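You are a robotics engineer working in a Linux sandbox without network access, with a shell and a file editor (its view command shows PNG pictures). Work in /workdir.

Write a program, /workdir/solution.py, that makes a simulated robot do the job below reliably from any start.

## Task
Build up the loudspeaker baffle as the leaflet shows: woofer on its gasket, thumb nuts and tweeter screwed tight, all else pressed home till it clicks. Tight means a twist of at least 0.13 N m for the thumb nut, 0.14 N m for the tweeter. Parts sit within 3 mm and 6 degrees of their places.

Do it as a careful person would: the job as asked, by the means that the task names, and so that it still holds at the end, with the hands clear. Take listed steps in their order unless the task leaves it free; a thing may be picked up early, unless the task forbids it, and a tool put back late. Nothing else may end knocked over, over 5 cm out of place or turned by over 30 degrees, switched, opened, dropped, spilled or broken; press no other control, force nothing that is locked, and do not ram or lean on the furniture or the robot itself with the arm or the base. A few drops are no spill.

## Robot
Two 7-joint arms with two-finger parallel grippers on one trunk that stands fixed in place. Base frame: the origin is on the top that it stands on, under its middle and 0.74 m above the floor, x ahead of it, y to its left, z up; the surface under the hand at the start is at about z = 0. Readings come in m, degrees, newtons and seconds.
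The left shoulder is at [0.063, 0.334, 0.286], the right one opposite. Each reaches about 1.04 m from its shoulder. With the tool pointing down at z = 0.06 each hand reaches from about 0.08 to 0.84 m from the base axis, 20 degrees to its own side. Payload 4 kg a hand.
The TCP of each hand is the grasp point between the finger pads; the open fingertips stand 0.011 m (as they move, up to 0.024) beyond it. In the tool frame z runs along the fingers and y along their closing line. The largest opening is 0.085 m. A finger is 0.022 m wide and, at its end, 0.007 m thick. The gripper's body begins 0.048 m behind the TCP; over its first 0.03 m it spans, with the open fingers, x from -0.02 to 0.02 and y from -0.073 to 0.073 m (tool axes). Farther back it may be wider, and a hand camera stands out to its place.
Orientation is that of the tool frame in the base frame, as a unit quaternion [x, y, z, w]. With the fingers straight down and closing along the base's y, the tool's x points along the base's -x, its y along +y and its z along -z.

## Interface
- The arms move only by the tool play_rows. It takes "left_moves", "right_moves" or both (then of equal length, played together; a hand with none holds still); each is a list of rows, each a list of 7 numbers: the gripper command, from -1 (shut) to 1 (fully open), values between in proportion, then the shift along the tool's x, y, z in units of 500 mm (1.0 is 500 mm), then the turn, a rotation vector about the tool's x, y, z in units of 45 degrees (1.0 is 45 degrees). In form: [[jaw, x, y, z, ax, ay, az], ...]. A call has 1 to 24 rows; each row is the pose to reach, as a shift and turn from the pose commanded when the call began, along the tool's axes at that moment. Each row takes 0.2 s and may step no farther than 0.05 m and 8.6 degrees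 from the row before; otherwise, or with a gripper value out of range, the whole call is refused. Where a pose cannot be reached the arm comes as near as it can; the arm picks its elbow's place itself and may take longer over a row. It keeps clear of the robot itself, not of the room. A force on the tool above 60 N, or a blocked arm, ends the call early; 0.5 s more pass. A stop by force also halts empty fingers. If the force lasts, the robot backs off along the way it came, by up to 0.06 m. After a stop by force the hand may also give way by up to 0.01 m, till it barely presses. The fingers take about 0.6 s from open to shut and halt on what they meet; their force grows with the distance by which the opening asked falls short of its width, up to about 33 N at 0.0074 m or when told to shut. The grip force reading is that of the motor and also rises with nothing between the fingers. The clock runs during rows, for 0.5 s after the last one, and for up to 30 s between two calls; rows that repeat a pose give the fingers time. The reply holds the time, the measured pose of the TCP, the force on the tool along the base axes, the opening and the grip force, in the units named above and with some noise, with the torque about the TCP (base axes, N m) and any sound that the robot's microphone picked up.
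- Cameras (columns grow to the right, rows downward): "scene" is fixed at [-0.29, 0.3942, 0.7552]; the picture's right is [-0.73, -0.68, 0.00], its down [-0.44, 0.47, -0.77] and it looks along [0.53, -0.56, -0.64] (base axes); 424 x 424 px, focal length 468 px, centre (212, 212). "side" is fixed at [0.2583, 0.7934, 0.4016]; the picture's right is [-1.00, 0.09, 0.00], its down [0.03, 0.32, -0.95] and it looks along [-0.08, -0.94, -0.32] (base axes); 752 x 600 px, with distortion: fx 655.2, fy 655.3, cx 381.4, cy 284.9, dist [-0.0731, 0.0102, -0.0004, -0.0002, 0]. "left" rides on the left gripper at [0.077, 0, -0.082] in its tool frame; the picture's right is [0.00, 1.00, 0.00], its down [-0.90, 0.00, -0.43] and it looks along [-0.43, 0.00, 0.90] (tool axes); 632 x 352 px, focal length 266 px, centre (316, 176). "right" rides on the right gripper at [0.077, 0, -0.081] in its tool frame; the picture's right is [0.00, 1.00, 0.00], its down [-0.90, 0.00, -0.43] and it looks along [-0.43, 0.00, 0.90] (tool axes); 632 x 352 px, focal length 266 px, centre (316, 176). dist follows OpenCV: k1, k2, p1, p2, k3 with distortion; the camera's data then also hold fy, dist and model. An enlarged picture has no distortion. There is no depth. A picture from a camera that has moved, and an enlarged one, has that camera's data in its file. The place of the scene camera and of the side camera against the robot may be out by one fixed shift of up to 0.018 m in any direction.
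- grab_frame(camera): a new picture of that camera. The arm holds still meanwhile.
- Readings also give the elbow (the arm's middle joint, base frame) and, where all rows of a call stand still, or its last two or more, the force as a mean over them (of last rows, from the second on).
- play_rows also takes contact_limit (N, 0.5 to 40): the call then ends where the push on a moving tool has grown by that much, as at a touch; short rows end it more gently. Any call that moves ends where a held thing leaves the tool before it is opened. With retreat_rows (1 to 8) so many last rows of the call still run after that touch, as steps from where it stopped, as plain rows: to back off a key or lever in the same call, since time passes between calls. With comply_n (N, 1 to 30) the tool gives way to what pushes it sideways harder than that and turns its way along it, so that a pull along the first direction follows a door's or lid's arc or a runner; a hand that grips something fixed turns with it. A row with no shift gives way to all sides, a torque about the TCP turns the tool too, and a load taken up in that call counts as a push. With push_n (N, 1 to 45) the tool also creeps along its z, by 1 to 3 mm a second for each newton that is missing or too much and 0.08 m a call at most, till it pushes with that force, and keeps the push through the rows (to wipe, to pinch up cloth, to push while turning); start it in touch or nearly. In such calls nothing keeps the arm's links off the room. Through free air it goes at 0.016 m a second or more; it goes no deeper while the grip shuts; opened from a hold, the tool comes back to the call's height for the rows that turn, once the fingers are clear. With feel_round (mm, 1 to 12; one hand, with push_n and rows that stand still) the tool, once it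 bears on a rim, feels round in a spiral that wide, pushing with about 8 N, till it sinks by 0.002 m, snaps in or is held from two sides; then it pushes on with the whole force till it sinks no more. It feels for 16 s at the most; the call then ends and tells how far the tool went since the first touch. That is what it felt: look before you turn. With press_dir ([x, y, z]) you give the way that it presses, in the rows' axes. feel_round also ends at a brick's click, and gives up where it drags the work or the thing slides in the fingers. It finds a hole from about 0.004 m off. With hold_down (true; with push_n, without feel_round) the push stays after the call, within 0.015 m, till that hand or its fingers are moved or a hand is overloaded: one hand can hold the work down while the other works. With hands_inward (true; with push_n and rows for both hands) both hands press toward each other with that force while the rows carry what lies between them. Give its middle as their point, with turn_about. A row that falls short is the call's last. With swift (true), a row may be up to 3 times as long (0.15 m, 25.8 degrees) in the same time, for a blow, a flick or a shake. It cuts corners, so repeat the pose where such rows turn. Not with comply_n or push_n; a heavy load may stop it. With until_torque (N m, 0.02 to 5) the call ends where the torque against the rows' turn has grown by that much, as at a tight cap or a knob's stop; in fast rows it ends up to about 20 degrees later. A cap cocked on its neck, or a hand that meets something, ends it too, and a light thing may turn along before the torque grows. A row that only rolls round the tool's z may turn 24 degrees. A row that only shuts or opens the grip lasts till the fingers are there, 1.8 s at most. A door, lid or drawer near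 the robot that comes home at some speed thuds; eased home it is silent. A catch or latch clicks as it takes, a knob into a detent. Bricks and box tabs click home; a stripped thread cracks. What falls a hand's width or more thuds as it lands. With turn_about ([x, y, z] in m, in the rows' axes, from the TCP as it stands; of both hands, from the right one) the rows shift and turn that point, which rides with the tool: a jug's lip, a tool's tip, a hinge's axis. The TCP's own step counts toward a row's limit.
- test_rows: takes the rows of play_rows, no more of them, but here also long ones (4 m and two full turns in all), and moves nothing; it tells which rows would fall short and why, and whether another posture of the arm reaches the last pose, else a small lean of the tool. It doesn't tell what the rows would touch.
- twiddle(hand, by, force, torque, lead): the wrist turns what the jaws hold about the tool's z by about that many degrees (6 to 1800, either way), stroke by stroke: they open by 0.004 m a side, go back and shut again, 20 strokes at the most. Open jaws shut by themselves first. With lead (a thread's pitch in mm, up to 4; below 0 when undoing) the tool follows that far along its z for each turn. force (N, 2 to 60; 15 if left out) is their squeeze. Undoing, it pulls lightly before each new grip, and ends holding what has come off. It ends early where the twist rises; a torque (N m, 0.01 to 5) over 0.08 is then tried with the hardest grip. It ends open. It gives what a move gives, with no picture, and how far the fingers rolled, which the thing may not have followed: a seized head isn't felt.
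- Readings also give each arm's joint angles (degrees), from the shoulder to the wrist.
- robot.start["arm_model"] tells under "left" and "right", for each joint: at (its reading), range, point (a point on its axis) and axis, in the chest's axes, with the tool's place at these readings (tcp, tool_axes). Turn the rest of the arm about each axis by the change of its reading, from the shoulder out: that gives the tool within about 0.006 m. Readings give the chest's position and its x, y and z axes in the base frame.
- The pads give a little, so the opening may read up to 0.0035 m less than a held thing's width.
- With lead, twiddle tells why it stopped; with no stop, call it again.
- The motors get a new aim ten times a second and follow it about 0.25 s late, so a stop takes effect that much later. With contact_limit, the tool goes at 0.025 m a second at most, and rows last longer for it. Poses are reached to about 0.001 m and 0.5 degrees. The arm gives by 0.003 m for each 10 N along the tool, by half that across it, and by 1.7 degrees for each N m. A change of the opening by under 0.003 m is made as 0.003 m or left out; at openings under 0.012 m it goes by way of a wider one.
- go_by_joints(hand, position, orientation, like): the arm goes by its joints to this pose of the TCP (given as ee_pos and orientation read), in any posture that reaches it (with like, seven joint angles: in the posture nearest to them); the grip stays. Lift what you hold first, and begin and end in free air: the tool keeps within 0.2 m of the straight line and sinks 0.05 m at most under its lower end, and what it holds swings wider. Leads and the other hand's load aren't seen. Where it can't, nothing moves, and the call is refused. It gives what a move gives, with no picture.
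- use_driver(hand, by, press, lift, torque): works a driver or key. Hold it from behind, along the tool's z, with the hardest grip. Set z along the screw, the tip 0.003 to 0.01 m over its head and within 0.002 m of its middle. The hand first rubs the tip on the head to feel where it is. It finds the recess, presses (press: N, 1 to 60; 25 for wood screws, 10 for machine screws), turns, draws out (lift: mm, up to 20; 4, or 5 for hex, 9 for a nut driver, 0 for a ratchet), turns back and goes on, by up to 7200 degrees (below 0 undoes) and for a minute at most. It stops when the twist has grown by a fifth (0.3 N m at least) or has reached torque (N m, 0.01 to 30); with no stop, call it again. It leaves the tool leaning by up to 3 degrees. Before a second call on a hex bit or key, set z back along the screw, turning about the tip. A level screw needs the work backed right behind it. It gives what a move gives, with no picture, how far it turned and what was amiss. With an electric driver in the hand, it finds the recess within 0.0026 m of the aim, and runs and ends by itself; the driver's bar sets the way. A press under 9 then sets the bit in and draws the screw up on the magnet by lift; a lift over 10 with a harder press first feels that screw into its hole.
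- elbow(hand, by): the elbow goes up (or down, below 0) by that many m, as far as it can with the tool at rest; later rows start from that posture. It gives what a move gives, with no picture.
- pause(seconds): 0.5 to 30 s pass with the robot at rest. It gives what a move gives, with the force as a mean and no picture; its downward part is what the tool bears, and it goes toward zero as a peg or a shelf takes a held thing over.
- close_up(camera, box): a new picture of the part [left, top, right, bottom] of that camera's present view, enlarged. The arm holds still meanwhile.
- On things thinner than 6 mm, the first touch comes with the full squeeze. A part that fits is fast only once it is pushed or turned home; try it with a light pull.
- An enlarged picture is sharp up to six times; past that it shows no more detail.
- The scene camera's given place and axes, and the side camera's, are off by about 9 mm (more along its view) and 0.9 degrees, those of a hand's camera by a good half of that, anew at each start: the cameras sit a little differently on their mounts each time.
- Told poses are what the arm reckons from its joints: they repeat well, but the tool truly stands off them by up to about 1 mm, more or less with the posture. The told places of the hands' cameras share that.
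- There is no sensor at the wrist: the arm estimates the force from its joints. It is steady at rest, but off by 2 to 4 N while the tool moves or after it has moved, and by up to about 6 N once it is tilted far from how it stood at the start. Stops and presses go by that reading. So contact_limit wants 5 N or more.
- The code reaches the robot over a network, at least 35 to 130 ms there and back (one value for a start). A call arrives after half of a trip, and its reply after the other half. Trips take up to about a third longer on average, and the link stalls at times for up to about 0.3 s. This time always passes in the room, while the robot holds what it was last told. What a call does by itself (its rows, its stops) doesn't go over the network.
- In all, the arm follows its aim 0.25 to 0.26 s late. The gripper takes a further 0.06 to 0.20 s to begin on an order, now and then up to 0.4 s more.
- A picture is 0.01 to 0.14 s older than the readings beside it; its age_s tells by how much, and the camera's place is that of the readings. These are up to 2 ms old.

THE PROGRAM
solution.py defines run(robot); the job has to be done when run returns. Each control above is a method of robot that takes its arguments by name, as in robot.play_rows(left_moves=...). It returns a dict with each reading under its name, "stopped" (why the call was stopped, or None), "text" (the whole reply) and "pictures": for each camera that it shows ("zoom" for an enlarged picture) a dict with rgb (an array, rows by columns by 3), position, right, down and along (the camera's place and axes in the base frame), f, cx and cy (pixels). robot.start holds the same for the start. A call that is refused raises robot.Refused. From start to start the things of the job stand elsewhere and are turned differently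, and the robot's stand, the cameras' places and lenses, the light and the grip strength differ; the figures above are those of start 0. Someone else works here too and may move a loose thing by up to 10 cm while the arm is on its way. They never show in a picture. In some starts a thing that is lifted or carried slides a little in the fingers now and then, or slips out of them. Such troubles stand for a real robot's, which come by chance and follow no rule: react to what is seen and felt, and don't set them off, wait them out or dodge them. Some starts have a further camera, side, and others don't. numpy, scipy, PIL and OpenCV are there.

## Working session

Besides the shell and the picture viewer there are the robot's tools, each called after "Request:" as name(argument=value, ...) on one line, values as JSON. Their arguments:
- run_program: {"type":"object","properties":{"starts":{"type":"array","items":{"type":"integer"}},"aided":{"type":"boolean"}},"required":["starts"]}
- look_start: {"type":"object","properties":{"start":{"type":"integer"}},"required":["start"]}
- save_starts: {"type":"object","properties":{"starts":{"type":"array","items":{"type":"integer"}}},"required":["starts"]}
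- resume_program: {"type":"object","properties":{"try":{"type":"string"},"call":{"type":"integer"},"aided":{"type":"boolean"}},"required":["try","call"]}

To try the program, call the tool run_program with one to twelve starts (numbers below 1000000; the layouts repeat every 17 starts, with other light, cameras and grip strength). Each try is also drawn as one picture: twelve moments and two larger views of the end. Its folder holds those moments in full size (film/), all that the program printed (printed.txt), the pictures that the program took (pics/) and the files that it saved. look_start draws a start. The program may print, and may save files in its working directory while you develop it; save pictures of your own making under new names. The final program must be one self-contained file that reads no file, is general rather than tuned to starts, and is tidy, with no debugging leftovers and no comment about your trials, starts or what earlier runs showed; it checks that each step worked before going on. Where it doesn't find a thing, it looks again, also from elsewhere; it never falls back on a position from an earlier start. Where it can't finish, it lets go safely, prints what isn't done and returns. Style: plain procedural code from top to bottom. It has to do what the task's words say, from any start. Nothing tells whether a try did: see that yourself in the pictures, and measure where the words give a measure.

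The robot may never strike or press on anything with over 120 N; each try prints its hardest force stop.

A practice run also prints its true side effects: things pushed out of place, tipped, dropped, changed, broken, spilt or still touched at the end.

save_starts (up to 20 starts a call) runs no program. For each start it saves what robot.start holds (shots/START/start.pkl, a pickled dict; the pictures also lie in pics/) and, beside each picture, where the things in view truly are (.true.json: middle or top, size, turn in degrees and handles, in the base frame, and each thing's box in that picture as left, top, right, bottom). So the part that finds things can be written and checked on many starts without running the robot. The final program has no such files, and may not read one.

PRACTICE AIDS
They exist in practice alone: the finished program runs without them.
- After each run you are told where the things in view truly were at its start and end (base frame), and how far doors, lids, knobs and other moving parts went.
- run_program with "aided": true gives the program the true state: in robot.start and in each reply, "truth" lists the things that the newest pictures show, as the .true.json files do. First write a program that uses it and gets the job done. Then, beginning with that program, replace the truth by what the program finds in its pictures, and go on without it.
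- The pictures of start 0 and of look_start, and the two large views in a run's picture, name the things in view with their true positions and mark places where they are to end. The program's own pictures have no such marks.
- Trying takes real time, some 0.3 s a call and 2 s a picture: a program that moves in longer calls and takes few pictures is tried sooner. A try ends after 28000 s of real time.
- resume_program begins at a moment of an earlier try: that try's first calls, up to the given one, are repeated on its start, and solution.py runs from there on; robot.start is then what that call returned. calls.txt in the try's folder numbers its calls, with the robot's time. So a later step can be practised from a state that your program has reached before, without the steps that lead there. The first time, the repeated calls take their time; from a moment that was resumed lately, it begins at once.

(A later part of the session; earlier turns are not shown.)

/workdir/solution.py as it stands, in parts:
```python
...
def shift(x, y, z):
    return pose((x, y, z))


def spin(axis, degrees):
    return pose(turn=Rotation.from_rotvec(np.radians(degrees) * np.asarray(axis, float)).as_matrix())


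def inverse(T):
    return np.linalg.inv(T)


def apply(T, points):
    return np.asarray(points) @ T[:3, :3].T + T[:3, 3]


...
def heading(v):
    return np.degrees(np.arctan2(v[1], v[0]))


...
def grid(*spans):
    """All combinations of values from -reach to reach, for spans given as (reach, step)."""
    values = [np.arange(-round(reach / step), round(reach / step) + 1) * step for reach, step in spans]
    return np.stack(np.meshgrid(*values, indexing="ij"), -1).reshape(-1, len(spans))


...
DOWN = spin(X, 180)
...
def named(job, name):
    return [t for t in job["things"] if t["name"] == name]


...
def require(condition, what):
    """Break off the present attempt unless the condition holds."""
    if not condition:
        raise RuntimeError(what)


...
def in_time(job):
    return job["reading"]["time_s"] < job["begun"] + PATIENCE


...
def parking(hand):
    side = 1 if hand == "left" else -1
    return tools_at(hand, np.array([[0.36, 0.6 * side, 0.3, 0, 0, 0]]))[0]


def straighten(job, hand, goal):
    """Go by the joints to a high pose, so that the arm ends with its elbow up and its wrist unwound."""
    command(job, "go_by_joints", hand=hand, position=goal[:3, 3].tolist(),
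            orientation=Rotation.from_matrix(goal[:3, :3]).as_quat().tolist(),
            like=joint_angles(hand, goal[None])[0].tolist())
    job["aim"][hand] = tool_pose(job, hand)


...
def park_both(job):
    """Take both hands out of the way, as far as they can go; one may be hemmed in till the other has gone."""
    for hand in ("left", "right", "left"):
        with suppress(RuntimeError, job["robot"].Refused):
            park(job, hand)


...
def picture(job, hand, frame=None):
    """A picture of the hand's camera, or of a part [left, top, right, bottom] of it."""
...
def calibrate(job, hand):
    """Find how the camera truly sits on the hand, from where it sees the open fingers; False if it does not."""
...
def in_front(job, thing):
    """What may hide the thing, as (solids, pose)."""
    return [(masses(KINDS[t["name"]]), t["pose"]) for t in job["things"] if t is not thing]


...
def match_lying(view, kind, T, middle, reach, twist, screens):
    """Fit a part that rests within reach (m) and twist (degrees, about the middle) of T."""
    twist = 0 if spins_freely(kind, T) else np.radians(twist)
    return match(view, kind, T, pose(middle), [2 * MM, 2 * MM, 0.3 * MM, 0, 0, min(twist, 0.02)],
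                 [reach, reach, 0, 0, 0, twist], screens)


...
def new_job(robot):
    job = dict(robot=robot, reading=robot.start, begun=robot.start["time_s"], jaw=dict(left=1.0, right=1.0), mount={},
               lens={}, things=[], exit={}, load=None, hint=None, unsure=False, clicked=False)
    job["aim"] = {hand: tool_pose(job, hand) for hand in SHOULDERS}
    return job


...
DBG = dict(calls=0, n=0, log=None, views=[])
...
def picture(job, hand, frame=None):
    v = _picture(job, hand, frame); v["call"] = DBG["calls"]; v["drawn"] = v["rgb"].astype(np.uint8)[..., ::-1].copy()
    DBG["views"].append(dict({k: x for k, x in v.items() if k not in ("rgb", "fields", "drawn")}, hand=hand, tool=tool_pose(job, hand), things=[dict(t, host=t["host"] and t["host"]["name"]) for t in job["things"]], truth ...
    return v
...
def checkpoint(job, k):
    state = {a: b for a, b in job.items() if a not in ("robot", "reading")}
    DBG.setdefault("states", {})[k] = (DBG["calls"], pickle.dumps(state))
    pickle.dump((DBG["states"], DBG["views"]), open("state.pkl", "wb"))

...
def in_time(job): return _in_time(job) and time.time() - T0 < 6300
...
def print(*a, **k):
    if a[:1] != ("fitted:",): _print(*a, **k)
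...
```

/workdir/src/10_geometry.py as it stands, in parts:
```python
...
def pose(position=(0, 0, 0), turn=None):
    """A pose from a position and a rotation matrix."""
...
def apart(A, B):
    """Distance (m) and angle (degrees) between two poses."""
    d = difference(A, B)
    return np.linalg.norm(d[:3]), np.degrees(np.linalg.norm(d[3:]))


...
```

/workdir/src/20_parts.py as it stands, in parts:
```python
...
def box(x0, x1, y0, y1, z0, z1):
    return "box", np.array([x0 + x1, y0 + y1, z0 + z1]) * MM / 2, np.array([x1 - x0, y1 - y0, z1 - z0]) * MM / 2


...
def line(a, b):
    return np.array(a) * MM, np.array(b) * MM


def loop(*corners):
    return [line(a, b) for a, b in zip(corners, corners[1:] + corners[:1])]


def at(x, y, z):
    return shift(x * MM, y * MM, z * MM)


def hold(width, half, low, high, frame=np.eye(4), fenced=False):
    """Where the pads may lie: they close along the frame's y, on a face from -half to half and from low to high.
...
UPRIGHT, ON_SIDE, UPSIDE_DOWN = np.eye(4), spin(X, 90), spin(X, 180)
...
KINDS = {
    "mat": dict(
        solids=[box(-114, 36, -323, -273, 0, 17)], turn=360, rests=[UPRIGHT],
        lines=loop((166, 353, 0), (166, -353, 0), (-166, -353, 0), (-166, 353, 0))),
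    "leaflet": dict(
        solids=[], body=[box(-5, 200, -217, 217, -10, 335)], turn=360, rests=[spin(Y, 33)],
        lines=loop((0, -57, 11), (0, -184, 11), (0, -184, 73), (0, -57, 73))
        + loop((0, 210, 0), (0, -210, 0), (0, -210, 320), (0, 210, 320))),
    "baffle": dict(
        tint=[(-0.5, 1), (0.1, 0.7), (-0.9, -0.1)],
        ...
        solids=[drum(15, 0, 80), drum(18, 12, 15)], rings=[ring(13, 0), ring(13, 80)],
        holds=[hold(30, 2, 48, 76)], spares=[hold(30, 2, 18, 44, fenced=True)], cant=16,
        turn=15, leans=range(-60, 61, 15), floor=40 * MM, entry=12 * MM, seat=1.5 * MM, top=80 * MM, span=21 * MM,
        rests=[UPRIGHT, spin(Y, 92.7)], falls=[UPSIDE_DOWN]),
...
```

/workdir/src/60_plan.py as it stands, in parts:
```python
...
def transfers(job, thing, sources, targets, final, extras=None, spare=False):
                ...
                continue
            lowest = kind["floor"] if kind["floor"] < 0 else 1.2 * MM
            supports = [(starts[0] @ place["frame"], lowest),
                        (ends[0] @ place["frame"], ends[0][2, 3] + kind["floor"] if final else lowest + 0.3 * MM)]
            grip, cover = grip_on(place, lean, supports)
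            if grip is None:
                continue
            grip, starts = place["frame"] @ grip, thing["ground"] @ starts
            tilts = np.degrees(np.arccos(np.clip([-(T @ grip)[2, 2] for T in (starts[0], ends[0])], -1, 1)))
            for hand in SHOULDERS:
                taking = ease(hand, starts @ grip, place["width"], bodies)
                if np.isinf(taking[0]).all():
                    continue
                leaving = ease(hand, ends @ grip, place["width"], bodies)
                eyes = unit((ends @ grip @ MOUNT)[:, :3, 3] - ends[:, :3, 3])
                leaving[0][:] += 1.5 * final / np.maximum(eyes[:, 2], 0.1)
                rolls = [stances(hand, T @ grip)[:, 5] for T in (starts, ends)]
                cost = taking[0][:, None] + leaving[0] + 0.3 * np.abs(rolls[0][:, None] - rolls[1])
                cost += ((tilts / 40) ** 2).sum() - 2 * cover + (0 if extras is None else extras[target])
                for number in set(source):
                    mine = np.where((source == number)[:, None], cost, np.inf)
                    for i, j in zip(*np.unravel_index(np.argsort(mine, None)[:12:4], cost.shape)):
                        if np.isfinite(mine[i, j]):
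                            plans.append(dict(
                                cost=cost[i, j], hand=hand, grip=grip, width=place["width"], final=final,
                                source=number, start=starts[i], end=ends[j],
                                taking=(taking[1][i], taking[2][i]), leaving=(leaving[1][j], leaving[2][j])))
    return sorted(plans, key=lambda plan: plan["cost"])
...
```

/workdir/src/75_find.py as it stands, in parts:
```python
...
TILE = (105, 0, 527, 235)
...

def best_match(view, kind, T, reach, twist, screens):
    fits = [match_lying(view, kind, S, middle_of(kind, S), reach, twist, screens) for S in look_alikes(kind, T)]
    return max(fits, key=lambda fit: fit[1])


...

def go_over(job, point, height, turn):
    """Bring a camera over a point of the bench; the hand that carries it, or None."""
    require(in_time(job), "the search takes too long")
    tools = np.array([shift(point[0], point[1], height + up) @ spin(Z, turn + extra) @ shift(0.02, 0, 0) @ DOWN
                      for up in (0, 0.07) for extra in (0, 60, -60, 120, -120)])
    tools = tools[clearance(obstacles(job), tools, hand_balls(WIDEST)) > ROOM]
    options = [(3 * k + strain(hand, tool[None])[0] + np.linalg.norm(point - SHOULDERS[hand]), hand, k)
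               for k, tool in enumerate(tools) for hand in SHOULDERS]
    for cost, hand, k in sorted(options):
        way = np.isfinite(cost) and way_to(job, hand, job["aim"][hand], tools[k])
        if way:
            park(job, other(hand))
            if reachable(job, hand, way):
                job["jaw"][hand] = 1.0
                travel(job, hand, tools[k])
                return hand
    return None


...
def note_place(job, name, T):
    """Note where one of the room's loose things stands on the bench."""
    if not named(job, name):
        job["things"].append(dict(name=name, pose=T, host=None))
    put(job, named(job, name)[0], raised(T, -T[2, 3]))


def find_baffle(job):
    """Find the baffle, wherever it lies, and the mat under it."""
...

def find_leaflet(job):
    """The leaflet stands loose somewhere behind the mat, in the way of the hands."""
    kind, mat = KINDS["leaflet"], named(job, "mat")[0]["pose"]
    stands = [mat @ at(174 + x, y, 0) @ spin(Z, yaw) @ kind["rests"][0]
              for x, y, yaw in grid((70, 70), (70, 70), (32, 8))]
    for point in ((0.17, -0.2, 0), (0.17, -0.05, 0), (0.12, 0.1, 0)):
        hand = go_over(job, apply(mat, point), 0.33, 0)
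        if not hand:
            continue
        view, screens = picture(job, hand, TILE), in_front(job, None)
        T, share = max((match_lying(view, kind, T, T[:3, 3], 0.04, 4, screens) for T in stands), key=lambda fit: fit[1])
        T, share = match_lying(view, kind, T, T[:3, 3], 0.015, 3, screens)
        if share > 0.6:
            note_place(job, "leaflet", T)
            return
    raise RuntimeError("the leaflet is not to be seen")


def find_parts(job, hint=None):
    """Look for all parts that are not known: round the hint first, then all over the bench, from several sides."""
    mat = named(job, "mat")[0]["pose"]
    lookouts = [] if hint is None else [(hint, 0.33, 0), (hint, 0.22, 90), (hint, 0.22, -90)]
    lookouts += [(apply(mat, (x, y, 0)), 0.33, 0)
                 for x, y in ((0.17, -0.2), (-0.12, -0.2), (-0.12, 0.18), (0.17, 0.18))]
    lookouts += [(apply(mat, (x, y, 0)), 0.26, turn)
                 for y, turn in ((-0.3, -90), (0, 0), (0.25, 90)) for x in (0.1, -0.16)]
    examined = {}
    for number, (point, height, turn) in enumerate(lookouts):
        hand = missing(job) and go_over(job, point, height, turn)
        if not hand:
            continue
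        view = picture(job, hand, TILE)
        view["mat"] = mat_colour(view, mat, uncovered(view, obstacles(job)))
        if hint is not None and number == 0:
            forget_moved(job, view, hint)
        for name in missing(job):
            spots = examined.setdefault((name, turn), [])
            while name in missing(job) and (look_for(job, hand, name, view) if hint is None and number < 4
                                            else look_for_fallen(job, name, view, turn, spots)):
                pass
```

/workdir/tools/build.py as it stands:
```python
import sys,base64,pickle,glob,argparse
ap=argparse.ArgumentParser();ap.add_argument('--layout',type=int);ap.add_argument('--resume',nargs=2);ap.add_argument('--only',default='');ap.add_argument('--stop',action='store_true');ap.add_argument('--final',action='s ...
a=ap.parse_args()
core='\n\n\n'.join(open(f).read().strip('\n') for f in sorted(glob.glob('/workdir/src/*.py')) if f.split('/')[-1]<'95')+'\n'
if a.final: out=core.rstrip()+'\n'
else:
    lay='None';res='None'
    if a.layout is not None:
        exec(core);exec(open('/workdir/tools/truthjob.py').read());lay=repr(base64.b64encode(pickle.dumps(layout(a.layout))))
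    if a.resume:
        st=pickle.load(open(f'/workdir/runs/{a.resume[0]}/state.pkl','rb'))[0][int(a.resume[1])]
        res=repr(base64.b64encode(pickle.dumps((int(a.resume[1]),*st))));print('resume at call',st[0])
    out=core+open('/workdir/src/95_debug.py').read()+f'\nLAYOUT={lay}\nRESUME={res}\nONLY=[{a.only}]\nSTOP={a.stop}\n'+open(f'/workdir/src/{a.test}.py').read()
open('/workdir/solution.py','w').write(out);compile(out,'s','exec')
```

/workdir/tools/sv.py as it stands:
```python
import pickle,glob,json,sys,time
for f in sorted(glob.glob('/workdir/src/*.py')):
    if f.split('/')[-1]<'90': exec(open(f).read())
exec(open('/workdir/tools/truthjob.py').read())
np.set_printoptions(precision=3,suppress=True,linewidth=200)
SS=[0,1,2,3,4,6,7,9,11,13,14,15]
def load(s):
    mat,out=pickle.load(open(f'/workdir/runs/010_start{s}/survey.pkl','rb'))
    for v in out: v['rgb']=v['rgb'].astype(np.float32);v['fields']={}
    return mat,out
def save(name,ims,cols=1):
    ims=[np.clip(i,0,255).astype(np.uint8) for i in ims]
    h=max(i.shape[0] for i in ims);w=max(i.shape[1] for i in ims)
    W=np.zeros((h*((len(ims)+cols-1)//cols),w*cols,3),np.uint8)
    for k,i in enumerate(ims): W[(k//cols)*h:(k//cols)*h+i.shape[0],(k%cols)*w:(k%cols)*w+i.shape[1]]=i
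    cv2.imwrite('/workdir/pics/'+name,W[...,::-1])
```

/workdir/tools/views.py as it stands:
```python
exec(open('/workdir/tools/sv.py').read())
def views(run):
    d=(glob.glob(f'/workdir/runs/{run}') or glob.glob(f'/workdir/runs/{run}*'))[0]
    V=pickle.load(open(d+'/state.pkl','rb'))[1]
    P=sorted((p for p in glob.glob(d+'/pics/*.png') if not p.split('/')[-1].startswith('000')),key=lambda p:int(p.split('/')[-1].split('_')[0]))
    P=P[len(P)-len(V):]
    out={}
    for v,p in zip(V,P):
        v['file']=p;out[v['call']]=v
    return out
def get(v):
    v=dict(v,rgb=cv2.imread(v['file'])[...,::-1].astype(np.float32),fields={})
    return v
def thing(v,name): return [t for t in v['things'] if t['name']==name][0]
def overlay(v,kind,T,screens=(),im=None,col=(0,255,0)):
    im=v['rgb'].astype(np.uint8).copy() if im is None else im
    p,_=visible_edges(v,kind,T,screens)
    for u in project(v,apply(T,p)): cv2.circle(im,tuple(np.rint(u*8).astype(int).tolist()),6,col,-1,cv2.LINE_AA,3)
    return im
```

```bash
cd /workdir && cp -r src src_bak_1835 && python - <<'E'
import re
def sub(f,a,b):
    s=open(f).read(); assert s.count(a)==1,(f,a,s.count(a)); open(f,'w').write(s.replace(a,b))
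sub('src/20_parts.py','''        solids=[], body=[box(-5, 200, -217, 217, -10, 335)], turn=360, rests=[spin(Y, 33)],
        lines=loop((0, -57, 11), (0, -184, 11), (0, -184, 73), (0, -57, 73))
        + loop((0, 210, 0), (0, -210, 0), (0, -210, 320), (0, 210, 320))),
''','''        solids=[], body=[box(-2, 200, -214, 214, 0, 312)], turn=360, rests=[spin(Y, 30)],
        lines=loop((0, 210, 7), (0, -210, 7), (0, -210, 304), (0, 210, 304))
        + loop((0, -64, 17.5), (0, -186.3, 17.5), (0, -186.3, 85.6), (0, -64, 85.6))
        + loop((0, 74.7, 90.3), (0, -41.3, 69), (0, -23.8, 18), (0, 92, 38.8))
        + [line((0, 200, z), (0, -200, z)) for z in (14, 101.3, 188.4)]
        + [line((0, y, 101), (0, y, 275)) for y in (-200.5, -100.5, 0, 100.5, 200.5)]),
''')
sub('src/20_parts.py','''        holds=[hold(30, 2, 48, 76)], spares=[hold(30, 2, 18, 44, fenced=True)], cant=16,
''','''        holds=[hold(30, 2, 48, 76)], cant=16,
        spares=[hold(30, 2, 18, 44, fenced=True), hold(80, 10, -12, 12, at(0, 0, 40) @ ON_SIDE)],
''')
sub('src/60_plan.py','''            tilts = np.degrees(np.arccos(np.clip([-(T @ grip)[2, 2] for T in (starts[0], ends[0])], -1, 1)))
''','''            tilts = [np.degrees(np.arccos(np.clip(-(T @ grip)[:, 2, 2], -1, 1))) for T in (starts, ends)]
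''')
sub('src/60_plan.py','''                cost += ((tilts / 40) ** 2).sum() - 2 * cover + (0 if extras is None else extras[target])
''','''                cost += (tilts[0][:, None] ** 2 + tilts[1] ** 2) / 40 ** 2 - 2 * cover
                cost += 0 if extras is None else extras[target]
''')
sub('src/75_find.py','''def go_over(job, point, height, turn):
    """Bring a camera over a point of the bench; the hand that carries it, or None."""
    require(in_time(job), "the search takes too long")
    tools = np.array([shift(point[0], point[1], height + up) @ spin(Z, turn + extra) @ shift(0.02, 0, 0) @ DOWN
                      for up in (0, 0.07) for extra in (0, 60, -60, 120, -120)])
''','''def go_over(job, point, height, turn, lean=0):
    """Bring a camera over a point of the bench, turned and leaning ahead by so many degrees; its hand, or None."""
    require(in_time(job), "the search takes too long")
    tools = np.array([shift(point[0], point[1], height + up) @ spin(Y, -lean) @ spin(Z, turn + extra) @ at(20, 0, 0)
                      for up in (0, 0.07) for extra in (0, 60, -60, 120, -120)]) @ DOWN
''')
s=open('src/75_find.py').read()
a=s.index('def find_leaflet(job):'); b=s.index('def find_parts(job')
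s=s[:a]+'''def find_leaflet(job):
    """The leaflet stands loose somewhere behind the mat, in the way of the hands: see where it is now."""
    kind, mat = KINDS["leaflet"], named(job, "mat")[0]["pose"]
    stands = [mat @ at(174 + x, y, 0) @ spin(Z, yaw) @ kind["rests"][0]
              for x, y, yaw in grid((70, 70), (70, 70), (32, 8))]
    for point in ((0.06, 0, 0), (0, -0.1, 0), (0, 0.1, 0)):
        hand = go_over(job, apply(mat, point), 0.29, 0, 35)
        if not hand:
            continue
        view, screens = picture(job, hand, TILE), in_front(job, None)
        for likely in ([t["pose"] for t in named(job, "leaflet")], stands):
            fits = [match_lying(view, kind, T, T[:3, 3], 0.04, 4, screens) for T in likely]
            fits = [match_lying(view, kind, T, T[:3, 3], 0.015, 3, screens) for T, _ in best_of(fits, 5)]
            for T, share in best_of(fits, 1):
                if share > 0.6:
                    note_place(job, "leaflet", T)
                    return
    raise RuntimeError("the leaflet is not to be seen")


'''+s[b:]
s=s.replace('''def best_match(view''','''def best_of(fits, count):
    return sorted(fits, key=lambda fit: -fit[1])[:count]


def best_match(view''')
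open('src/75_find.py','w').write(s)
E
cat > src/97_leaf.py <<'E'
def run(robot):
    job = new_job(robot)
    for hand in ("right", "left"):
        straighten(job, hand, parking(hand)); calibrate(job, hand)
    find_baffle(job)
    mat = named(job, "mat")[0]["pose"]
    DBG["quiet"] = True
    t0 = time.time()
    try: find_leaflet(job)
    except RuntimeError as e: print(e)
    if named(job, "leaflet"):
        T = inverse(mat) @ named(job, "leaflet")[0]["pose"]; print((T[:3, 3] * 1000).round(1), round(heading(T[:3, 1]), 1), round(time.time() - t0))
    for point in ((0, -0.1, 0), (0, 0.1, 0)):
        hand = go_over(job, apply(mat, point), 0.29, 0, 35)
        if hand: picture(job, hand, TILE)
    park_both(job)
    checkpoint(job, 99)
E
cp solution.py /tmp/solution_025.py; python tools/build.py --test 97_leaf
```

```text
(no output)
```

Request:
run_program(starts=[36,41,42,45,48,50,51,33,39], aided=true)

```text
start 36: the program ran to its end; ended at 41 s after 24 calls; force stops 0; side effects: none; picture: runs/026_start36/film.png
truly, at the start (base frame, m): loudspeaker baffle middle [0.372, -0.29, 0.018], turned -90.0 degrees; woofer gasket middle [0.297, -0.035, 0.01], turned 90.0 degrees; woofer middle [0.462, -0.02, 0.026], turned -90.0 degrees; thumb nut middle [0.107, -0.211, 0.007], turned -10.0 degrees; thumb nut middle [0.246, -0.429, 0.007], turned 97.0 degrees; thumb nut middle [0.177, -0.341, 0.007], turned 135.0 degrees; thumb nut middle [0.216, -0.178, 0.007], turned -1.0 degrees; tweeter middle [0.482, -0.588, 0.018], turned -90.0 degrees; port tube middle [0.496, -0.48, 0.017], turned -97.0 degrees; port tube middle [0.577, -0.569, 0.017], turned -40.0 degrees; crossover board middle [0.321, -0.516, 0.013], turned -88.0 degrees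; large coil middle [0.084, -0.558, 0.01], turned 140.0 degrees; small coil middle [0.195, -0.403, 0.01], turned -1.0 degrees; bass capacitor middle [0.108, -0.46, 0.007], turned -40.0 degrees; treble capacitor middle [0.181, -0.472, 0.005], turned -23.0 degrees; ceramic resistor middle [0.425, -0.621, 0.005], turned -101.0 degrees
truly, at the end (base frame, m): loudspeaker baffle middle [0.372, -0.29, 0.018], turned -90.0 degrees; woofer gasket middle [0.297, -0.035, 0.01], turned 90.0 degrees; woofer middle [0.462, -0.02, 0.026], turned -90.0 degrees; thumb nut middle [0.107, -0.211, 0.007], turned -10.0 degrees; thumb nut middle [0.246, -0.429, 0.007], turned 97.0 degrees; thumb nut middle [0.177, -0.341, 0.007], turned 135.0 degrees; thumb nut middle [0.216, -0.178, 0.007], turned -1.0 degrees; tweeter middle [0.482, -0.588, 0.018], turned -90.0 degrees; port tube middle [0.496, -0.48, 0.017], turned -97.0 degrees; port tube middle [0.577, -0.569, 0.017], turned -40.0 degrees; crossover board middle [0.321, -0.516, 0.013], turned -88.0 degrees; large coil middle [0.084, -0.558, 0.01], turned 140.0 degrees; small coil middle [0.195, -0.403, 0.01], turned -1.0 degrees; bass capacitor middle [0.108, -0.46, 0.007], turned -40.0 degrees; treble capacitor middle [0.181, -0.472, 0.005], turned -23.0 degrees; ceramic resistor middle [0.425, -0.621, 0.005], turned -101.0 degrees
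[173.9   2.    0. ] 92.0 28

start 41: the program ran to its end; ended at 48 s after 27 calls; force stops 0; side effects: none; picture: runs/026_start41/film.png
truly, at the start (base frame, m): loudspeaker baffle middle [0.372, -0.09, 0.018], turned -90.0 degrees; woofer gasket middle [0.29, 0.165, 0.01], turned 91.0 degrees; woofer middle [0.462, 0.184, 0.026], turned -86.0 degrees; thumb nut middle [0.233, 0.021, 0.007], turned -132.0 degrees; thumb nut middle [0.136, -0.142, 0.007], turned 33.0 degrees; thumb nut middle [0.125, -0.055, 0.007], turned 57.0 degrees; thumb nut middle [0.212, -0.433, 0.007], turned -11.0 degrees; tweeter middle [0.579, -0.373, 0.018], turned -123.0 degrees; port tube middle [0.467, -0.308, 0.017], turned 122.0 degrees; port tube middle [0.206, -0.094, 0.017], turned 104.0 degrees; crossover board middle [0.322, -0.299, 0.013], turned -90.0 degrees; large coil middle [0.118, 0.021, 0.01], turned 178.0 degrees; small coil middle [0.118, -0.256, 0.01], turned -154.0 degrees; bass capacitor middle [0.509, -0.197, 0.007], turned 89.0 degrees; treble capacitor middle [0.337, -0.46, 0.005], turned 35.0 degrees; ceramic resistor middle [0.199, -0.229, 0.005], turned -57.0 degrees
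truly, at the end (base frame, m): loudspeaker baffle middle [0.372, -0.09, 0.018], turned -90.0 degrees; woofer gasket middle [0.29, 0.165, 0.01], turned 91.0 degrees; woofer middle [0.462, 0.184, 0.026], turned -86.0 degrees; thumb nut middle [0.233, 0.021, 0.007], turned -132.0 degrees; thumb nut middle [0.136, -0.142, 0.007], turned 33.0 degrees; thumb nut middle [0.125, -0.055, 0.007], turned 57.0 degrees; thumb nut middle [0.212, -0.433, 0.007], turned -11.0 degrees; tweeter middle [0.579, -0.373, 0.018], turned -123.0 degrees; port tube middle [0.467, -0.308, 0.017], turned 122.0 degrees; port tube middle [0.206, -0.094, 0.017], turned 104.0 degrees; crossover board middle [0.322, -0.299, 0.013], turned -90.0 degrees; large coil middle [0.118, 0.021, 0.01], turned 178.0 degrees; small coil middle [0.118, -0.256, 0.01], turned -154.0 degrees; bass capacitor middle [0.509, -0.197, 0.007], turned 89.0 degrees; treble capacitor middle [0.337, -0.46, 0.005], turned 35.0 degrees; ceramic resistor middle [0.199, -0.229, 0.005], turned -57.0 degrees
[174.7  12.3   0. ] 90.0 22

start 42: the program ran to its end; ended at 59 s after 30 calls; force stops 0; side effects: none; picture: runs/026_start42/film.png
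truly, at the start (base frame, m): loudspeaker baffle middle [0.372, -0.19, 0.018], turned -90.0 degrees; woofer gasket middle [0.297, 0.065, 0.01], turned 90.0 degrees; woofer middle [0.464, 0.074, 0.026], turned -93.0 degrees; thumb nut middle [0.122, -0.273, 0.007], turned 12.0 degrees; thumb nut middle [0.497, -0.082, 0.007], turned -118.0 degrees; thumb nut middle [0.141, -0.089, 0.007], turned -163.0 degrees; thumb nut middle [0.226, -0.059, 0.007], turned -19.0 degrees; tweeter middle [0.468, -0.466, 0.018], turned -81.0 degrees; port tube middle [0.494, -0.368, 0.017], turned -97.0 degrees; port tube middle [0.582, -0.487, 0.017], turned 159.0 degrees; crossover board middle [0.288, -0.416, 0.013], turned -90.0 degrees; large coil middle [0.222, -0.273, 0.01], turned 120.0 degrees; small coil middle [0.121, -0.206, 0.01], turned -5.0 degrees; bass capacitor middle [0.239, -0.345, 0.007], turned 121.0 degrees; treble capacitor middle [0.098, -0.441, 0.005], turned 105.0 degrees; ceramic resistor middle [0.505, -0.278, 0.005], turned -73.0 degrees
truly, at the end (base frame, m): loudspeaker baffle middle [0.372, -0.19, 0.018], turned -90.0 degrees; woofer gasket middle [0.297, 0.065, 0.01], turned 90.0 degrees; woofer middle [0.464, 0.074, 0.026], turned -93.0 degrees; thumb nut middle [0.122, -0.273, 0.007], turned 12.0 degrees; thumb nut middle [0.497, -0.082, 0.007], turned -118.0 degrees; thumb nut middle [0.141, -0.089, 0.007], turned -163.0 degrees; thumb nut middle [0.226, -0.059, 0.007], turned -19.0 degrees; tweeter middle [0.468, -0.466, 0.018], turned -81.0 degrees; port tube middle [0.494, -0.368, 0.017], turned -97.0 degrees; port tube middle [0.582, -0.487, 0.017], turned 159.0 degrees; crossover board middle [0.288, -0.416, 0.013], turned -90.0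 degrees; large coil middle [0.222, -0.273, 0.01], turned 120.0 degrees; small coil middle [0.121, -0.206, 0.01], turned -5.0 degrees; bass capacitor middle [0.239, -0.345, 0.007], turned 121.0 degrees; treble capacitor middle [0.098, -0.441, 0.005], turned 105.0 degrees; ceramic resistor middle [0.505, -0.278, 0.005], turned -73.0 degrees
[171.   17.9   0. ] 89.2 29

start 45: the program ran to its end; ended at 50 s after 29 calls; force stops 0; side effects: none; picture: runs/026_start45/film.png
truly, at the start (base frame, m): loudspeaker baffle middle [0.372, -0.09, 0.018], turned -90.0 degrees; woofer gasket middle [0.201, 0.165, 0.01], turned 94.0 degrees; woofer middle [0.466, 0.174, 0.026], turned -91.0 degrees; thumb nut middle [0.25, -0.047, 0.007], turned -129.0 degrees; thumb nut middle [0.213, -0.11, 0.007], turned -78.0 degrees; thumb nut middle [0.159, -0.114, 0.007], turned 87.0 degrees; thumb nut middle [0.495, 0.059, 0.007], turned -6.0 degrees; tweeter middle [0.568, -0.403, 0.018], turned 156.0 degrees; port tube middle [0.509, -0.292, 0.017], turned -90.0 degrees; port tube middle [0.448, -0.287, 0.04], turned -78.0 degrees; crossover board middle [0.227, -0.239, 0.013], turned -176.0 degrees; large coil middle [0.107, -0.066, 0.01], turned 59.0 degrees; small coil middle [0.13, -0.276, 0.01], turned -86.0 degrees; bass capacitor middle [0.165, -0.389, 0.007], turned 39.0 degrees; treble capacitor middle [0.457, -0.406, 0.005], turned -72.0 degrees; ceramic resistor middle [0.342, -0.294, 0.005], turned 158.0 degrees
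truly, at the end (base frame, m): loudspeaker baffle middle [0.372, -0.09, 0.018], turned -90.0 degrees; woofer gasket middle [0.201, 0.165, 0.01], turned 94.0 degrees; woofer middle [0.466, 0.174, 0.026], turned -91.0 degrees; thumb nut middle [0.25, -0.047, 0.007], turned -129.0 degrees; thumb nut middle [0.213, -0.11, 0.007], turned -78.0 degrees; thumb nut middle [0.495, 0.059, 0.007], turned -6.0 degrees; tweeter middle [0.568, -0.403, 0.018], turned 156.0 degrees; port tube middle [0.509, -0.292, 0.017], turned -90.0 degrees; port tube middle [0.448, -0.287, 0.04], turned -78.0 degrees; crossover board middle [0.227, -0.239, 0.013], turned -176.0 degrees; large coil middle [0.107, -0.066, 0.01], turned 59.0 degrees; small coil middle [0.13, -0.276, 0.01], turned -86.0 degrees; bass capacitor middle [0.165, -0.389, 0.007], turned 39.0 degrees; treble capacitor middle [0.457, -0.406, 0.005], turned -72.0 degrees; ceramic resistor middle [0.342, -0.294, 0.005], turned 158.0 degrees; rectifier valve middle [0.385, -0.584, 0.056], turned 90.0 degrees
[177.3 -30.4   0. ] 89.3 14

start 48: the program ran to its end; ended at 46 s after 27 calls; force stops 0; side effects: none; picture: runs/026_start48/film.png
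truly, at the start (base frame, m): loudspeaker baffle middle [0.372, -0.09, 0.018], turned -90.0 degrees; woofer gasket middle [0.297, 0.165, 0.01], turned 90.0 degrees; woofer middle [0.457, 0.165, 0.026], turned -90.0 degrees; thumb nut middle [0.191, -0.119, 0.007], turned 91.0 degrees; thumb nut middle [0.122, -0.141, 0.007], turned -41.0 degrees; thumb nut middle [0.206, -0.202, 0.007], turned 138.0 degrees; thumb nut middle [0.192, -0.042, 0.007], turned -113.0 degrees; tweeter middle [0.587, -0.348, 0.018], turned -132.0 degrees; port tube middle [0.601, -0.459, 0.017], turned -170.0 degrees; port tube middle [0.48, -0.332, 0.017], turned -52.0 degrees; crossover board middle [0.31, -0.308, 0.013], turned -90.0 degrees; large coil middle [0.144, -0.37, 0.01], turned -88.0 degrees; small coil middle [0.509, -0.057, 0.01], turned -40.0 degrees; bass capacitor middle [0.1, -0.25, 0.007], turned 143.0 degrees; treble capacitor middle [0.421, -0.366, 0.005], turned -167.0 degrees; ceramic resistor middle [0.501, -0.421, 0.005], turned 151.0 degrees
truly, at the end (base frame, m): loudspeaker baffle middle [0.372, -0.09, 0.018], turned -90.0 degrees; woofer gasket middle [0.297, 0.165, 0.01], turned 90.0 degrees; woofer middle [0.457, 0.165, 0.026], turned -90.0 degrees; thumb nut middle [0.191, -0.119, 0.007], turned 91.0 degrees; thumb nut middle [0.122, -0.141, 0.007], turned -41.0 degrees; thumb nut middle [0.206, -0.202, 0.007], turned 138.0 degrees; thumb nut middle [0.192, -0.042, 0.007], turned -113.0 degrees; tweeter middle [0.587, -0.348, 0.018], turned -132.0 degrees; port tube middle [0.601, -0.459, 0.017], turned -170.0 degrees; port tube middle [0.48, -0.332, 0.017], turned -52.0 degrees; crossover board middle [0.31, -0.308, 0.013], turned -90.0 degrees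; large coil middle [0.144, -0.37, 0.01], turned -88.0 degrees; small coil middle [0.509, -0.057, 0.01], turned -40.0 degrees; bass capacitor middle [0.1, -0.25, 0.007], turned 143.0 degrees; treble capacitor middle [0.421, -0.366, 0.005], turned -167.0 degrees; ceramic resistor middle [0.501, -0.421, 0.005], turned 151.0 degrees
[172.1  26.4   0. ] 90.9 15

start 50: the program ran to its end; ended at 47 s after 27 calls; force stops 0; side effects: none; picture: runs/026_start50/film.png
truly, at the start (base frame, m): loudspeaker baffle middle [0.372, -0.04, 0.018], turned -90.0 degrees; woofer gasket middle [0.297, 0.215, 0.01], turned 90.0 degrees; woofer middle [0.457, 0.215, 0.026], turned -90.0 degrees; thumb nut middle [0.513, -0.03, 0.007], turned 81.0 degrees; thumb nut middle [0.223, 0.026, 0.007], turned -150.0 degrees; thumb nut middle [0.236, -0.082, 0.007], turned -39.0 degrees; thumb nut middle [0.513, -0.147, 0.007], turned 36.0 degrees; tweeter middle [0.494, -0.342, 0.018], turned -84.0 degrees; port tube middle [0.471, -0.258, 0.017], turned 111.0 degrees; port tube middle [0.652, -0.329, 0.017], turned 35.0 degrees; crossover board middle [0.33, -0.249, 0.013], turned 85.0 degrees; large coil middle [0.505, 0.022, 0.01], turned 138.0 degrees; small coil middle [0.206, 0.081, 0.01], turned 142.0 degrees; bass capacitor middle [0.398, -0.406, 0.007], turned -161.0 degrees; treble capacitor middle [0.155, -0.255, 0.005], turned 5.0 degrees; ceramic resistor middle [0.281, -0.387, 0.005], turned -3.0 degrees
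truly, at the end (base frame, m): loudspeaker baffle middle [0.372, -0.04, 0.018], turned -90.0 degrees; woofer gasket middle [0.297, 0.215, 0.01], turned 90.0 degrees; woofer middle [0.457, 0.215, 0.026], turned -90.0 degrees; thumb nut middle [0.513, -0.03, 0.007], turned 81.0 degrees; thumb nut middle [0.223, 0.026, 0.007], turned -150.0 degrees; thumb nut middle [0.236, -0.082, 0.007], turned -39.0 degrees; thumb nut middle [0.513, -0.147, 0.007], turned 36.0 degrees; tweeter middle [0.494, -0.342, 0.018], turned -84.0 degrees; port tube middle [0.471, -0.258, 0.017], turned 111.0 degrees; port tube middle [0.652, -0.329, 0.017], turned 35.0 degrees; crossover board middle [0.33, -0.249, 0.013], turned 85.0 degrees; large coil middle [0.505, 0.022, 0.01], turned 138.0 degrees; small coil middle [0.206, 0.081, 0.01], turned 142.0 degrees; bass capacitor middle [0.398, -0.406, 0.007], turned -161.0 degrees; treble capacitor middle [0.155, -0.255, 0.005], turned 5.0 degrees; ceramic resistor middle [0.281, -0.387, 0.005], turned -3.0 degrees
[172.6  -1.    0. ] 89.7 22

start 51: the program ran to its end; ended at 49 s after 27 calls; force stops 0; side effects: none; picture: runs/026_start51/film.png
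truly, at the start (base frame, m): loudspeaker baffle middle [0.389, -0.099, 0.018], turned -92.0 degrees; woofer gasket middle [0.276, 0.164, 0.01], turned 106.0 degrees; woofer middle [0.464, 0.182, 0.026], turned -84.0 degrees; thumb nut middle [0.098, 0.074, 0.007], turned -100.0 degrees; thumb nut middle [0.235, 0.023, 0.007], turned -71.0 degrees; thumb nut middle [0.076, 0.018, 0.007], turned 120.0 degrees; thumb nut middle [0.248, -0.22, 0.007], turned -125.0 degrees; tweeter middle [0.352, -0.319, 0.018], turned 106.0 degrees; port tube middle [0.627, -0.408, 0.017], turned -38.0 degrees; port tube middle [0.467, -0.329, 0.017], turned -117.0 degrees; crossover board middle [0.125, -0.101, 0.013], turned 178.0 degrees; large coil middle [0.183, -0.363, 0.01], turned -122.0 degrees; small coil middle [0.155, -0.238, 0.01], turned 109.0 degrees; bass capacitor middle [0.243, -0.167, 0.007], turned 90.0 degrees; treble capacitor middle [0.238, -0.113, 0.005], turned 32.0 degrees; ceramic resistor middle [0.259, -0.323, 0.005], turned -180.0 degrees
truly, at the end (base frame, m): loudspeaker baffle middle [0.389, -0.099, 0.018], turned -92.0 degrees; woofer gasket middle [0.276, 0.164, 0.01], turned 106.0 degrees; woofer middle [0.464, 0.182, 0.026], turned -84.0 degrees; thumb nut middle [0.098, 0.074, 0.007], turned -100.0 degrees; thumb nut middle [0.235, 0.023, 0.007], turned -71.0 degrees; thumb nut middle [0.076, 0.018, 0.007], turned 120.0 degrees; thumb nut middle [0.248, -0.22, 0.007], turned -125.0 degrees; tweeter middle [0.352, -0.319, 0.018], turned 106.0 degrees; port tube middle [0.627, -0.408, 0.017], turned -38.0 degrees; port tube middle [0.467, -0.329, 0.017], turned -117.0 degrees; crossover board middle [0.125, -0.101, 0.013], turned 178.0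 degrees; large coil middle [0.183, -0.363, 0.01], turned -122.0 degrees; small coil middle [0.155, -0.238, 0.01], turned 109.0 degrees; bass capacitor middle [0.243, -0.167, 0.007], turned 90.0 degrees; treble capacitor middle [0.238, -0.113, 0.005], turned 32.0 degrees; ceramic resistor middle [0.259, -0.323, 0.005], turned -180.0 degrees
[161.8 -22.5   0. ] 90.0 26

start 33: the program ran to its end; ended at 48 s after 27 calls; force stops 0; side effects: none; picture: runs/026_start33/film.png
truly, at the start (base frame, m): loudspeaker baffle middle [0.372, -0.04, 0.018], turned -90.0 degrees; woofer gasket middle [0.297, 0.215, 0.01], turned 90.0 degrees; woofer middle [0.457, 0.215, 0.026], turned -90.0 degrees; thumb nut middle [0.513, -0.03, 0.007], turned 81.0 degrees; thumb nut middle [0.223, 0.026, 0.007], turned -150.0 degrees; thumb nut middle [0.236, -0.082, 0.007], turned -39.0 degrees; thumb nut middle [0.513, -0.147, 0.007], turned 36.0 degrees; tweeter middle [0.494, -0.342, 0.018], turned -84.0 degrees; port tube middle [0.471, -0.258, 0.017], turned 111.0 degrees; port tube middle [0.652, -0.329, 0.017], turned 35.0 degrees; crossover board middle [0.33, -0.249, 0.013], turned 85.0 degrees; large coil middle [0.505, 0.022, 0.01], turned 138.0 degrees; small coil middle [0.206, 0.081, 0.01], turned 142.0 degrees; bass capacitor middle [0.398, -0.406, 0.007], turned -161.0 degrees; treble capacitor middle [0.155, -0.255, 0.005], turned 5.0 degrees; ceramic resistor middle [0.281, -0.387, 0.005], turned -3.0 degrees
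truly, at the end (base frame, m): loudspeaker baffle middle [0.372, -0.04, 0.018], turned -90.0 degrees; woofer gasket middle [0.297, 0.215, 0.01], turned 90.0 degrees; woofer middle [0.457, 0.215, 0.026], turned -90.0 degrees; thumb nut middle [0.513, -0.03, 0.007], turned 81.0 degrees; thumb nut middle [0.223, 0.026, 0.007], turned -150.0 degrees; thumb nut middle [0.236, -0.082, 0.007], turned -39.0 degrees; thumb nut middle [0.513, -0.147, 0.007], turned 36.0 degrees; tweeter middle [0.494, -0.342, 0.018], turned -84.0 degrees; port tube middle [0.471, -0.258, 0.017], turned 111.0 degrees; port tube middle [0.652, -0.329, 0.017], turned 35.0 degrees; crossover board middle [0.33, -0.249, 0.013], turned 85.0 degrees; large coil middle [0.505, 0.022, 0.01], turned 138.0 degrees; small coil middle [0.206, 0.081, 0.01], turned 142.0 degrees; bass capacitor middle [0.398, -0.406, 0.007], turned -161.0 degrees; treble capacitor middle [0.155, -0.255, 0.005], turned 5.0 degrees; ceramic resistor middle [0.281, -0.387, 0.005], turned -3.0 degrees
[173.  -2.   0.] 90.0 22

start 39: the program ran to its end; ended at 41 s after 24 calls; force stops 0; side effects: none; picture: runs/026_start39/film.png
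truly, at the start (base frame, m): loudspeaker baffle middle [0.372, -0.29, 0.018], turned -90.0 degrees; woofer gasket middle [0.189, -0.053, 0.01], turned 101.0 degrees; woofer middle [0.465, -0.024, 0.026], turned -89.0 degrees; thumb nut middle [0.51, -0.214, 0.007], turned 179.0 degrees; thumb nut middle [0.234, -0.253, 0.007], turned -96.0 degrees; thumb nut middle [0.202, -0.36, 0.007], turned 63.0 degrees; thumb nut middle [0.231, -0.415, 0.007], turned -161.0 degrees; tweeter middle [0.461, -0.613, 0.018], turned 116.0 degrees; port tube middle [0.103, -0.474, 0.017], turned -16.0 degrees; port tube middle [0.506, -0.341, 0.016], turned -44.0 degrees; crossover board middle [0.342, -0.501, 0.013], turned -86.0 degrees; large coil middle [0.148, -0.388, 0.01], turned -54.0 degrees; small coil middle [0.179, -0.235, 0.01], turned 79.0 degrees; bass capacitor middle [0.603, -0.579, 0.007], turned 91.0 degrees; treble capacitor middle [0.476, -0.515, 0.005], turned -61.0 degrees; ceramic resistor middle [0.372, -0.632, 0.005], turned -18.0 degrees
truly, at the end (base frame, m): loudspeaker baffle middle [0.372, -0.29, 0.018], turned -90.0 degrees; woofer gasket middle [0.189, -0.053, 0.01], turned 101.0 degrees; woofer middle [0.465, -0.024, 0.026], turned -89.0 degrees; thumb nut middle [0.51, -0.214, 0.007], turned 179.0 degrees; thumb nut middle [0.234, -0.253, 0.007], turned -96.0 degrees; thumb nut middle [0.202, -0.36, 0.007], turned 63.0 degrees; thumb nut middle [0.231, -0.415, 0.007], turned -161.0 degrees; tweeter middle [0.461, -0.613, 0.018], turned 116.0 degrees; port tube middle [0.103, -0.474, 0.017], turned -16.0 degrees; port tube middle [0.506, -0.341, 0.016], turned -44.0 degrees; crossover board middle [0.342, -0.501, 0.013], turned -86.0 degrees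; large coil middle [0.148, -0.388, 0.01], turned -54.0 degrees; small coil middle [0.179, -0.235, 0.01], turned 79.0 degrees; bass capacitor middle [0.603, -0.579, 0.007], turned 91.0 degrees; treble capacitor middle [0.476, -0.515, 0.005], turned -61.0 degrees; ceramic resistor middle [0.372, -0.632, 0.005], turned -18.0 degrees
[176.    0.7   0. ] 91.0 28
```

```bash
cd /workdir && cat > /tmp/t9.py <<'E'
exec(open('/workdir/tools/views.py').read())
import sys
rng=np.random.default_rng(int(sys.argv[1])); g=globals(); ims=[]
kind=KINDS['leaflet']
for st in [(36,41,42,45,48),(50,51,33,39)][int(sys.argv[1])]:
    V=views(f'026_start{st}/'); ks=sorted(V)[5:]
    S,_=pickle.load(open(f'/workdir/runs/026_start{st}/state.pkl','rb')); job0=pickle.loads(S[99][1]); L=named(job0,'leaflet')[0]['pose']
    for k in ks:
        v=get(V[k]); job=pickle.loads(S[99][1])
        T0,share=match_lying(v,kind,L,L[:3,3],0.015,3,in_front(job,None))
        a=rng.uniform(0,6.3); D=pose(L[:3,3]+0.1*np.array([np.cos(a),np.sin(a),0]))@spin(Z,rng.uniform(-28,28))@pose(-L[:3,3])
        named(job,'leaflet')[0]['pose']=D@L; named(job,'mat')[0]['pose']=D@named(job,'mat')[0]['pose']
        stale=match_lying(v,kind,D@L,(D@L)[:3,3],0.04,4,in_front(job,None))[1]
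        g['go_over']=lambda *a:'left'; g['picture']=lambda *a:v
        t0=time.time()
        try: find_leaflet(job); d=apart(named(job,'leaflet')[0]['pose'],L); r='%.1f mm %.1f deg'%(d[0]*1000,d[1])
        except RuntimeError: r='none'
        print(st,k,V[k]['hand'],'share %.2f d %.1f stale %.2f'%(share,apart(T0,L)[0]*1000,stale),r,'%.0fs'%(time.time()-t0),flush=True)
        im=overlay(v,kind,T0); cv2.putText(im,f'{st} {k}',(5,20),0,0.7,(255,255,0),2); ims.append(im)
save(f'leaf026_{sys.argv[1]}.png',ims[:9],3)
E
python /tmp/t9.py 0 > /tmp/a0 & python /tmp/t9.py 1 > /tmp/a1; wait; cat /tmp/a0 /tmp/a1
```

```text
36 14 right share 0.83 d 0.2 stale 0.31 0.0 mm 0.0 deg 11s
36 18 right share 0.87 d 1.0 stale 0.31 1.5 mm 0.3 deg 8s
36 22 right share 0.92 d 1.1 stale 0.41 0.5 mm 0.3 deg 9s
41 14 right share 0.90 d 0.0 stale 0.24 0.0 mm 0.0 deg 11s
41 18 right share 0.88 d 0.6 stale 0.24 0.2 mm 0.2 deg 10s
41 25 left share 0.90 d 1.0 stale 0.36 1.7 mm 0.5 deg 8s
42 14 right share 0.89 d 0.2 stale 0.37 0.8 mm 0.2 deg 9s
42 21 left share 0.88 d 0.7 stale 0.29 0.8 mm 0.1 deg 11s
42 28 right share 0.89 d 0.6 stale 0.48 2.6 mm 0.1 deg 9s
45 14 right share 0.89 d 0.1 stale 0.31 0.0 mm 0.0 deg 11s
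45 18 right share 0.88 d 0.8 stale 0.41 0.9 mm 0.1 deg 8s
45 27 left share 0.91 d 1.9 stale 0.54 109.0 mm 0.9 deg 0s
48 14 right share 0.81 d 0.0 stale 0.23 0.1 mm 0.0 deg 11s
48 18 right share 0.88 d 1.1 stale 0.33 1.2 mm 0.2 deg 7s
48 25 left share 0.90 d 0.5 stale 0.45 0.8 mm 0.0 deg 10s
50 14 right share 0.88 d 1.2 stale 0.29 1.9 mm 0.4 deg 11s
50 18 right share 0.89 d 1.3 stale 0.40 2.1 mm 0.2 deg 8s
50 25 left share 0.90 d 0.3 stale 0.34 0.3 mm 0.1 deg 10s
51 14 right share 0.83 d 0.2 stale 0.46 98.0 mm 0.0 deg 0s
51 18 right share 0.81 d 0.4 stale 0.19 1.4 mm 0.4 deg 11s
51 25 left share 0.76 d 1.9 stale 0.52 100.1 mm 1.0 deg 0s
33 14 right share 0.86 d 0.4 stale 0.27 0.0 mm 0.0 deg 10s
33 18 right share 0.88 d 0.6 stale 0.63 65.5 mm 0.0 deg 0s
33 25 left share 0.84 d 0.7 stale 0.42 1.1 mm 0.5 deg 9s
39 14 right share 0.86 d 0.7 stale 0.36 0.3 mm 0.0 deg 11s
39 18 right share 0.88 d 0.8 stale 0.41 0.8 mm 0.3 deg 10s
39 22 right share 0.83 d 0.6 stale 0.28 1.2 mm 0.3 deg 11s
```

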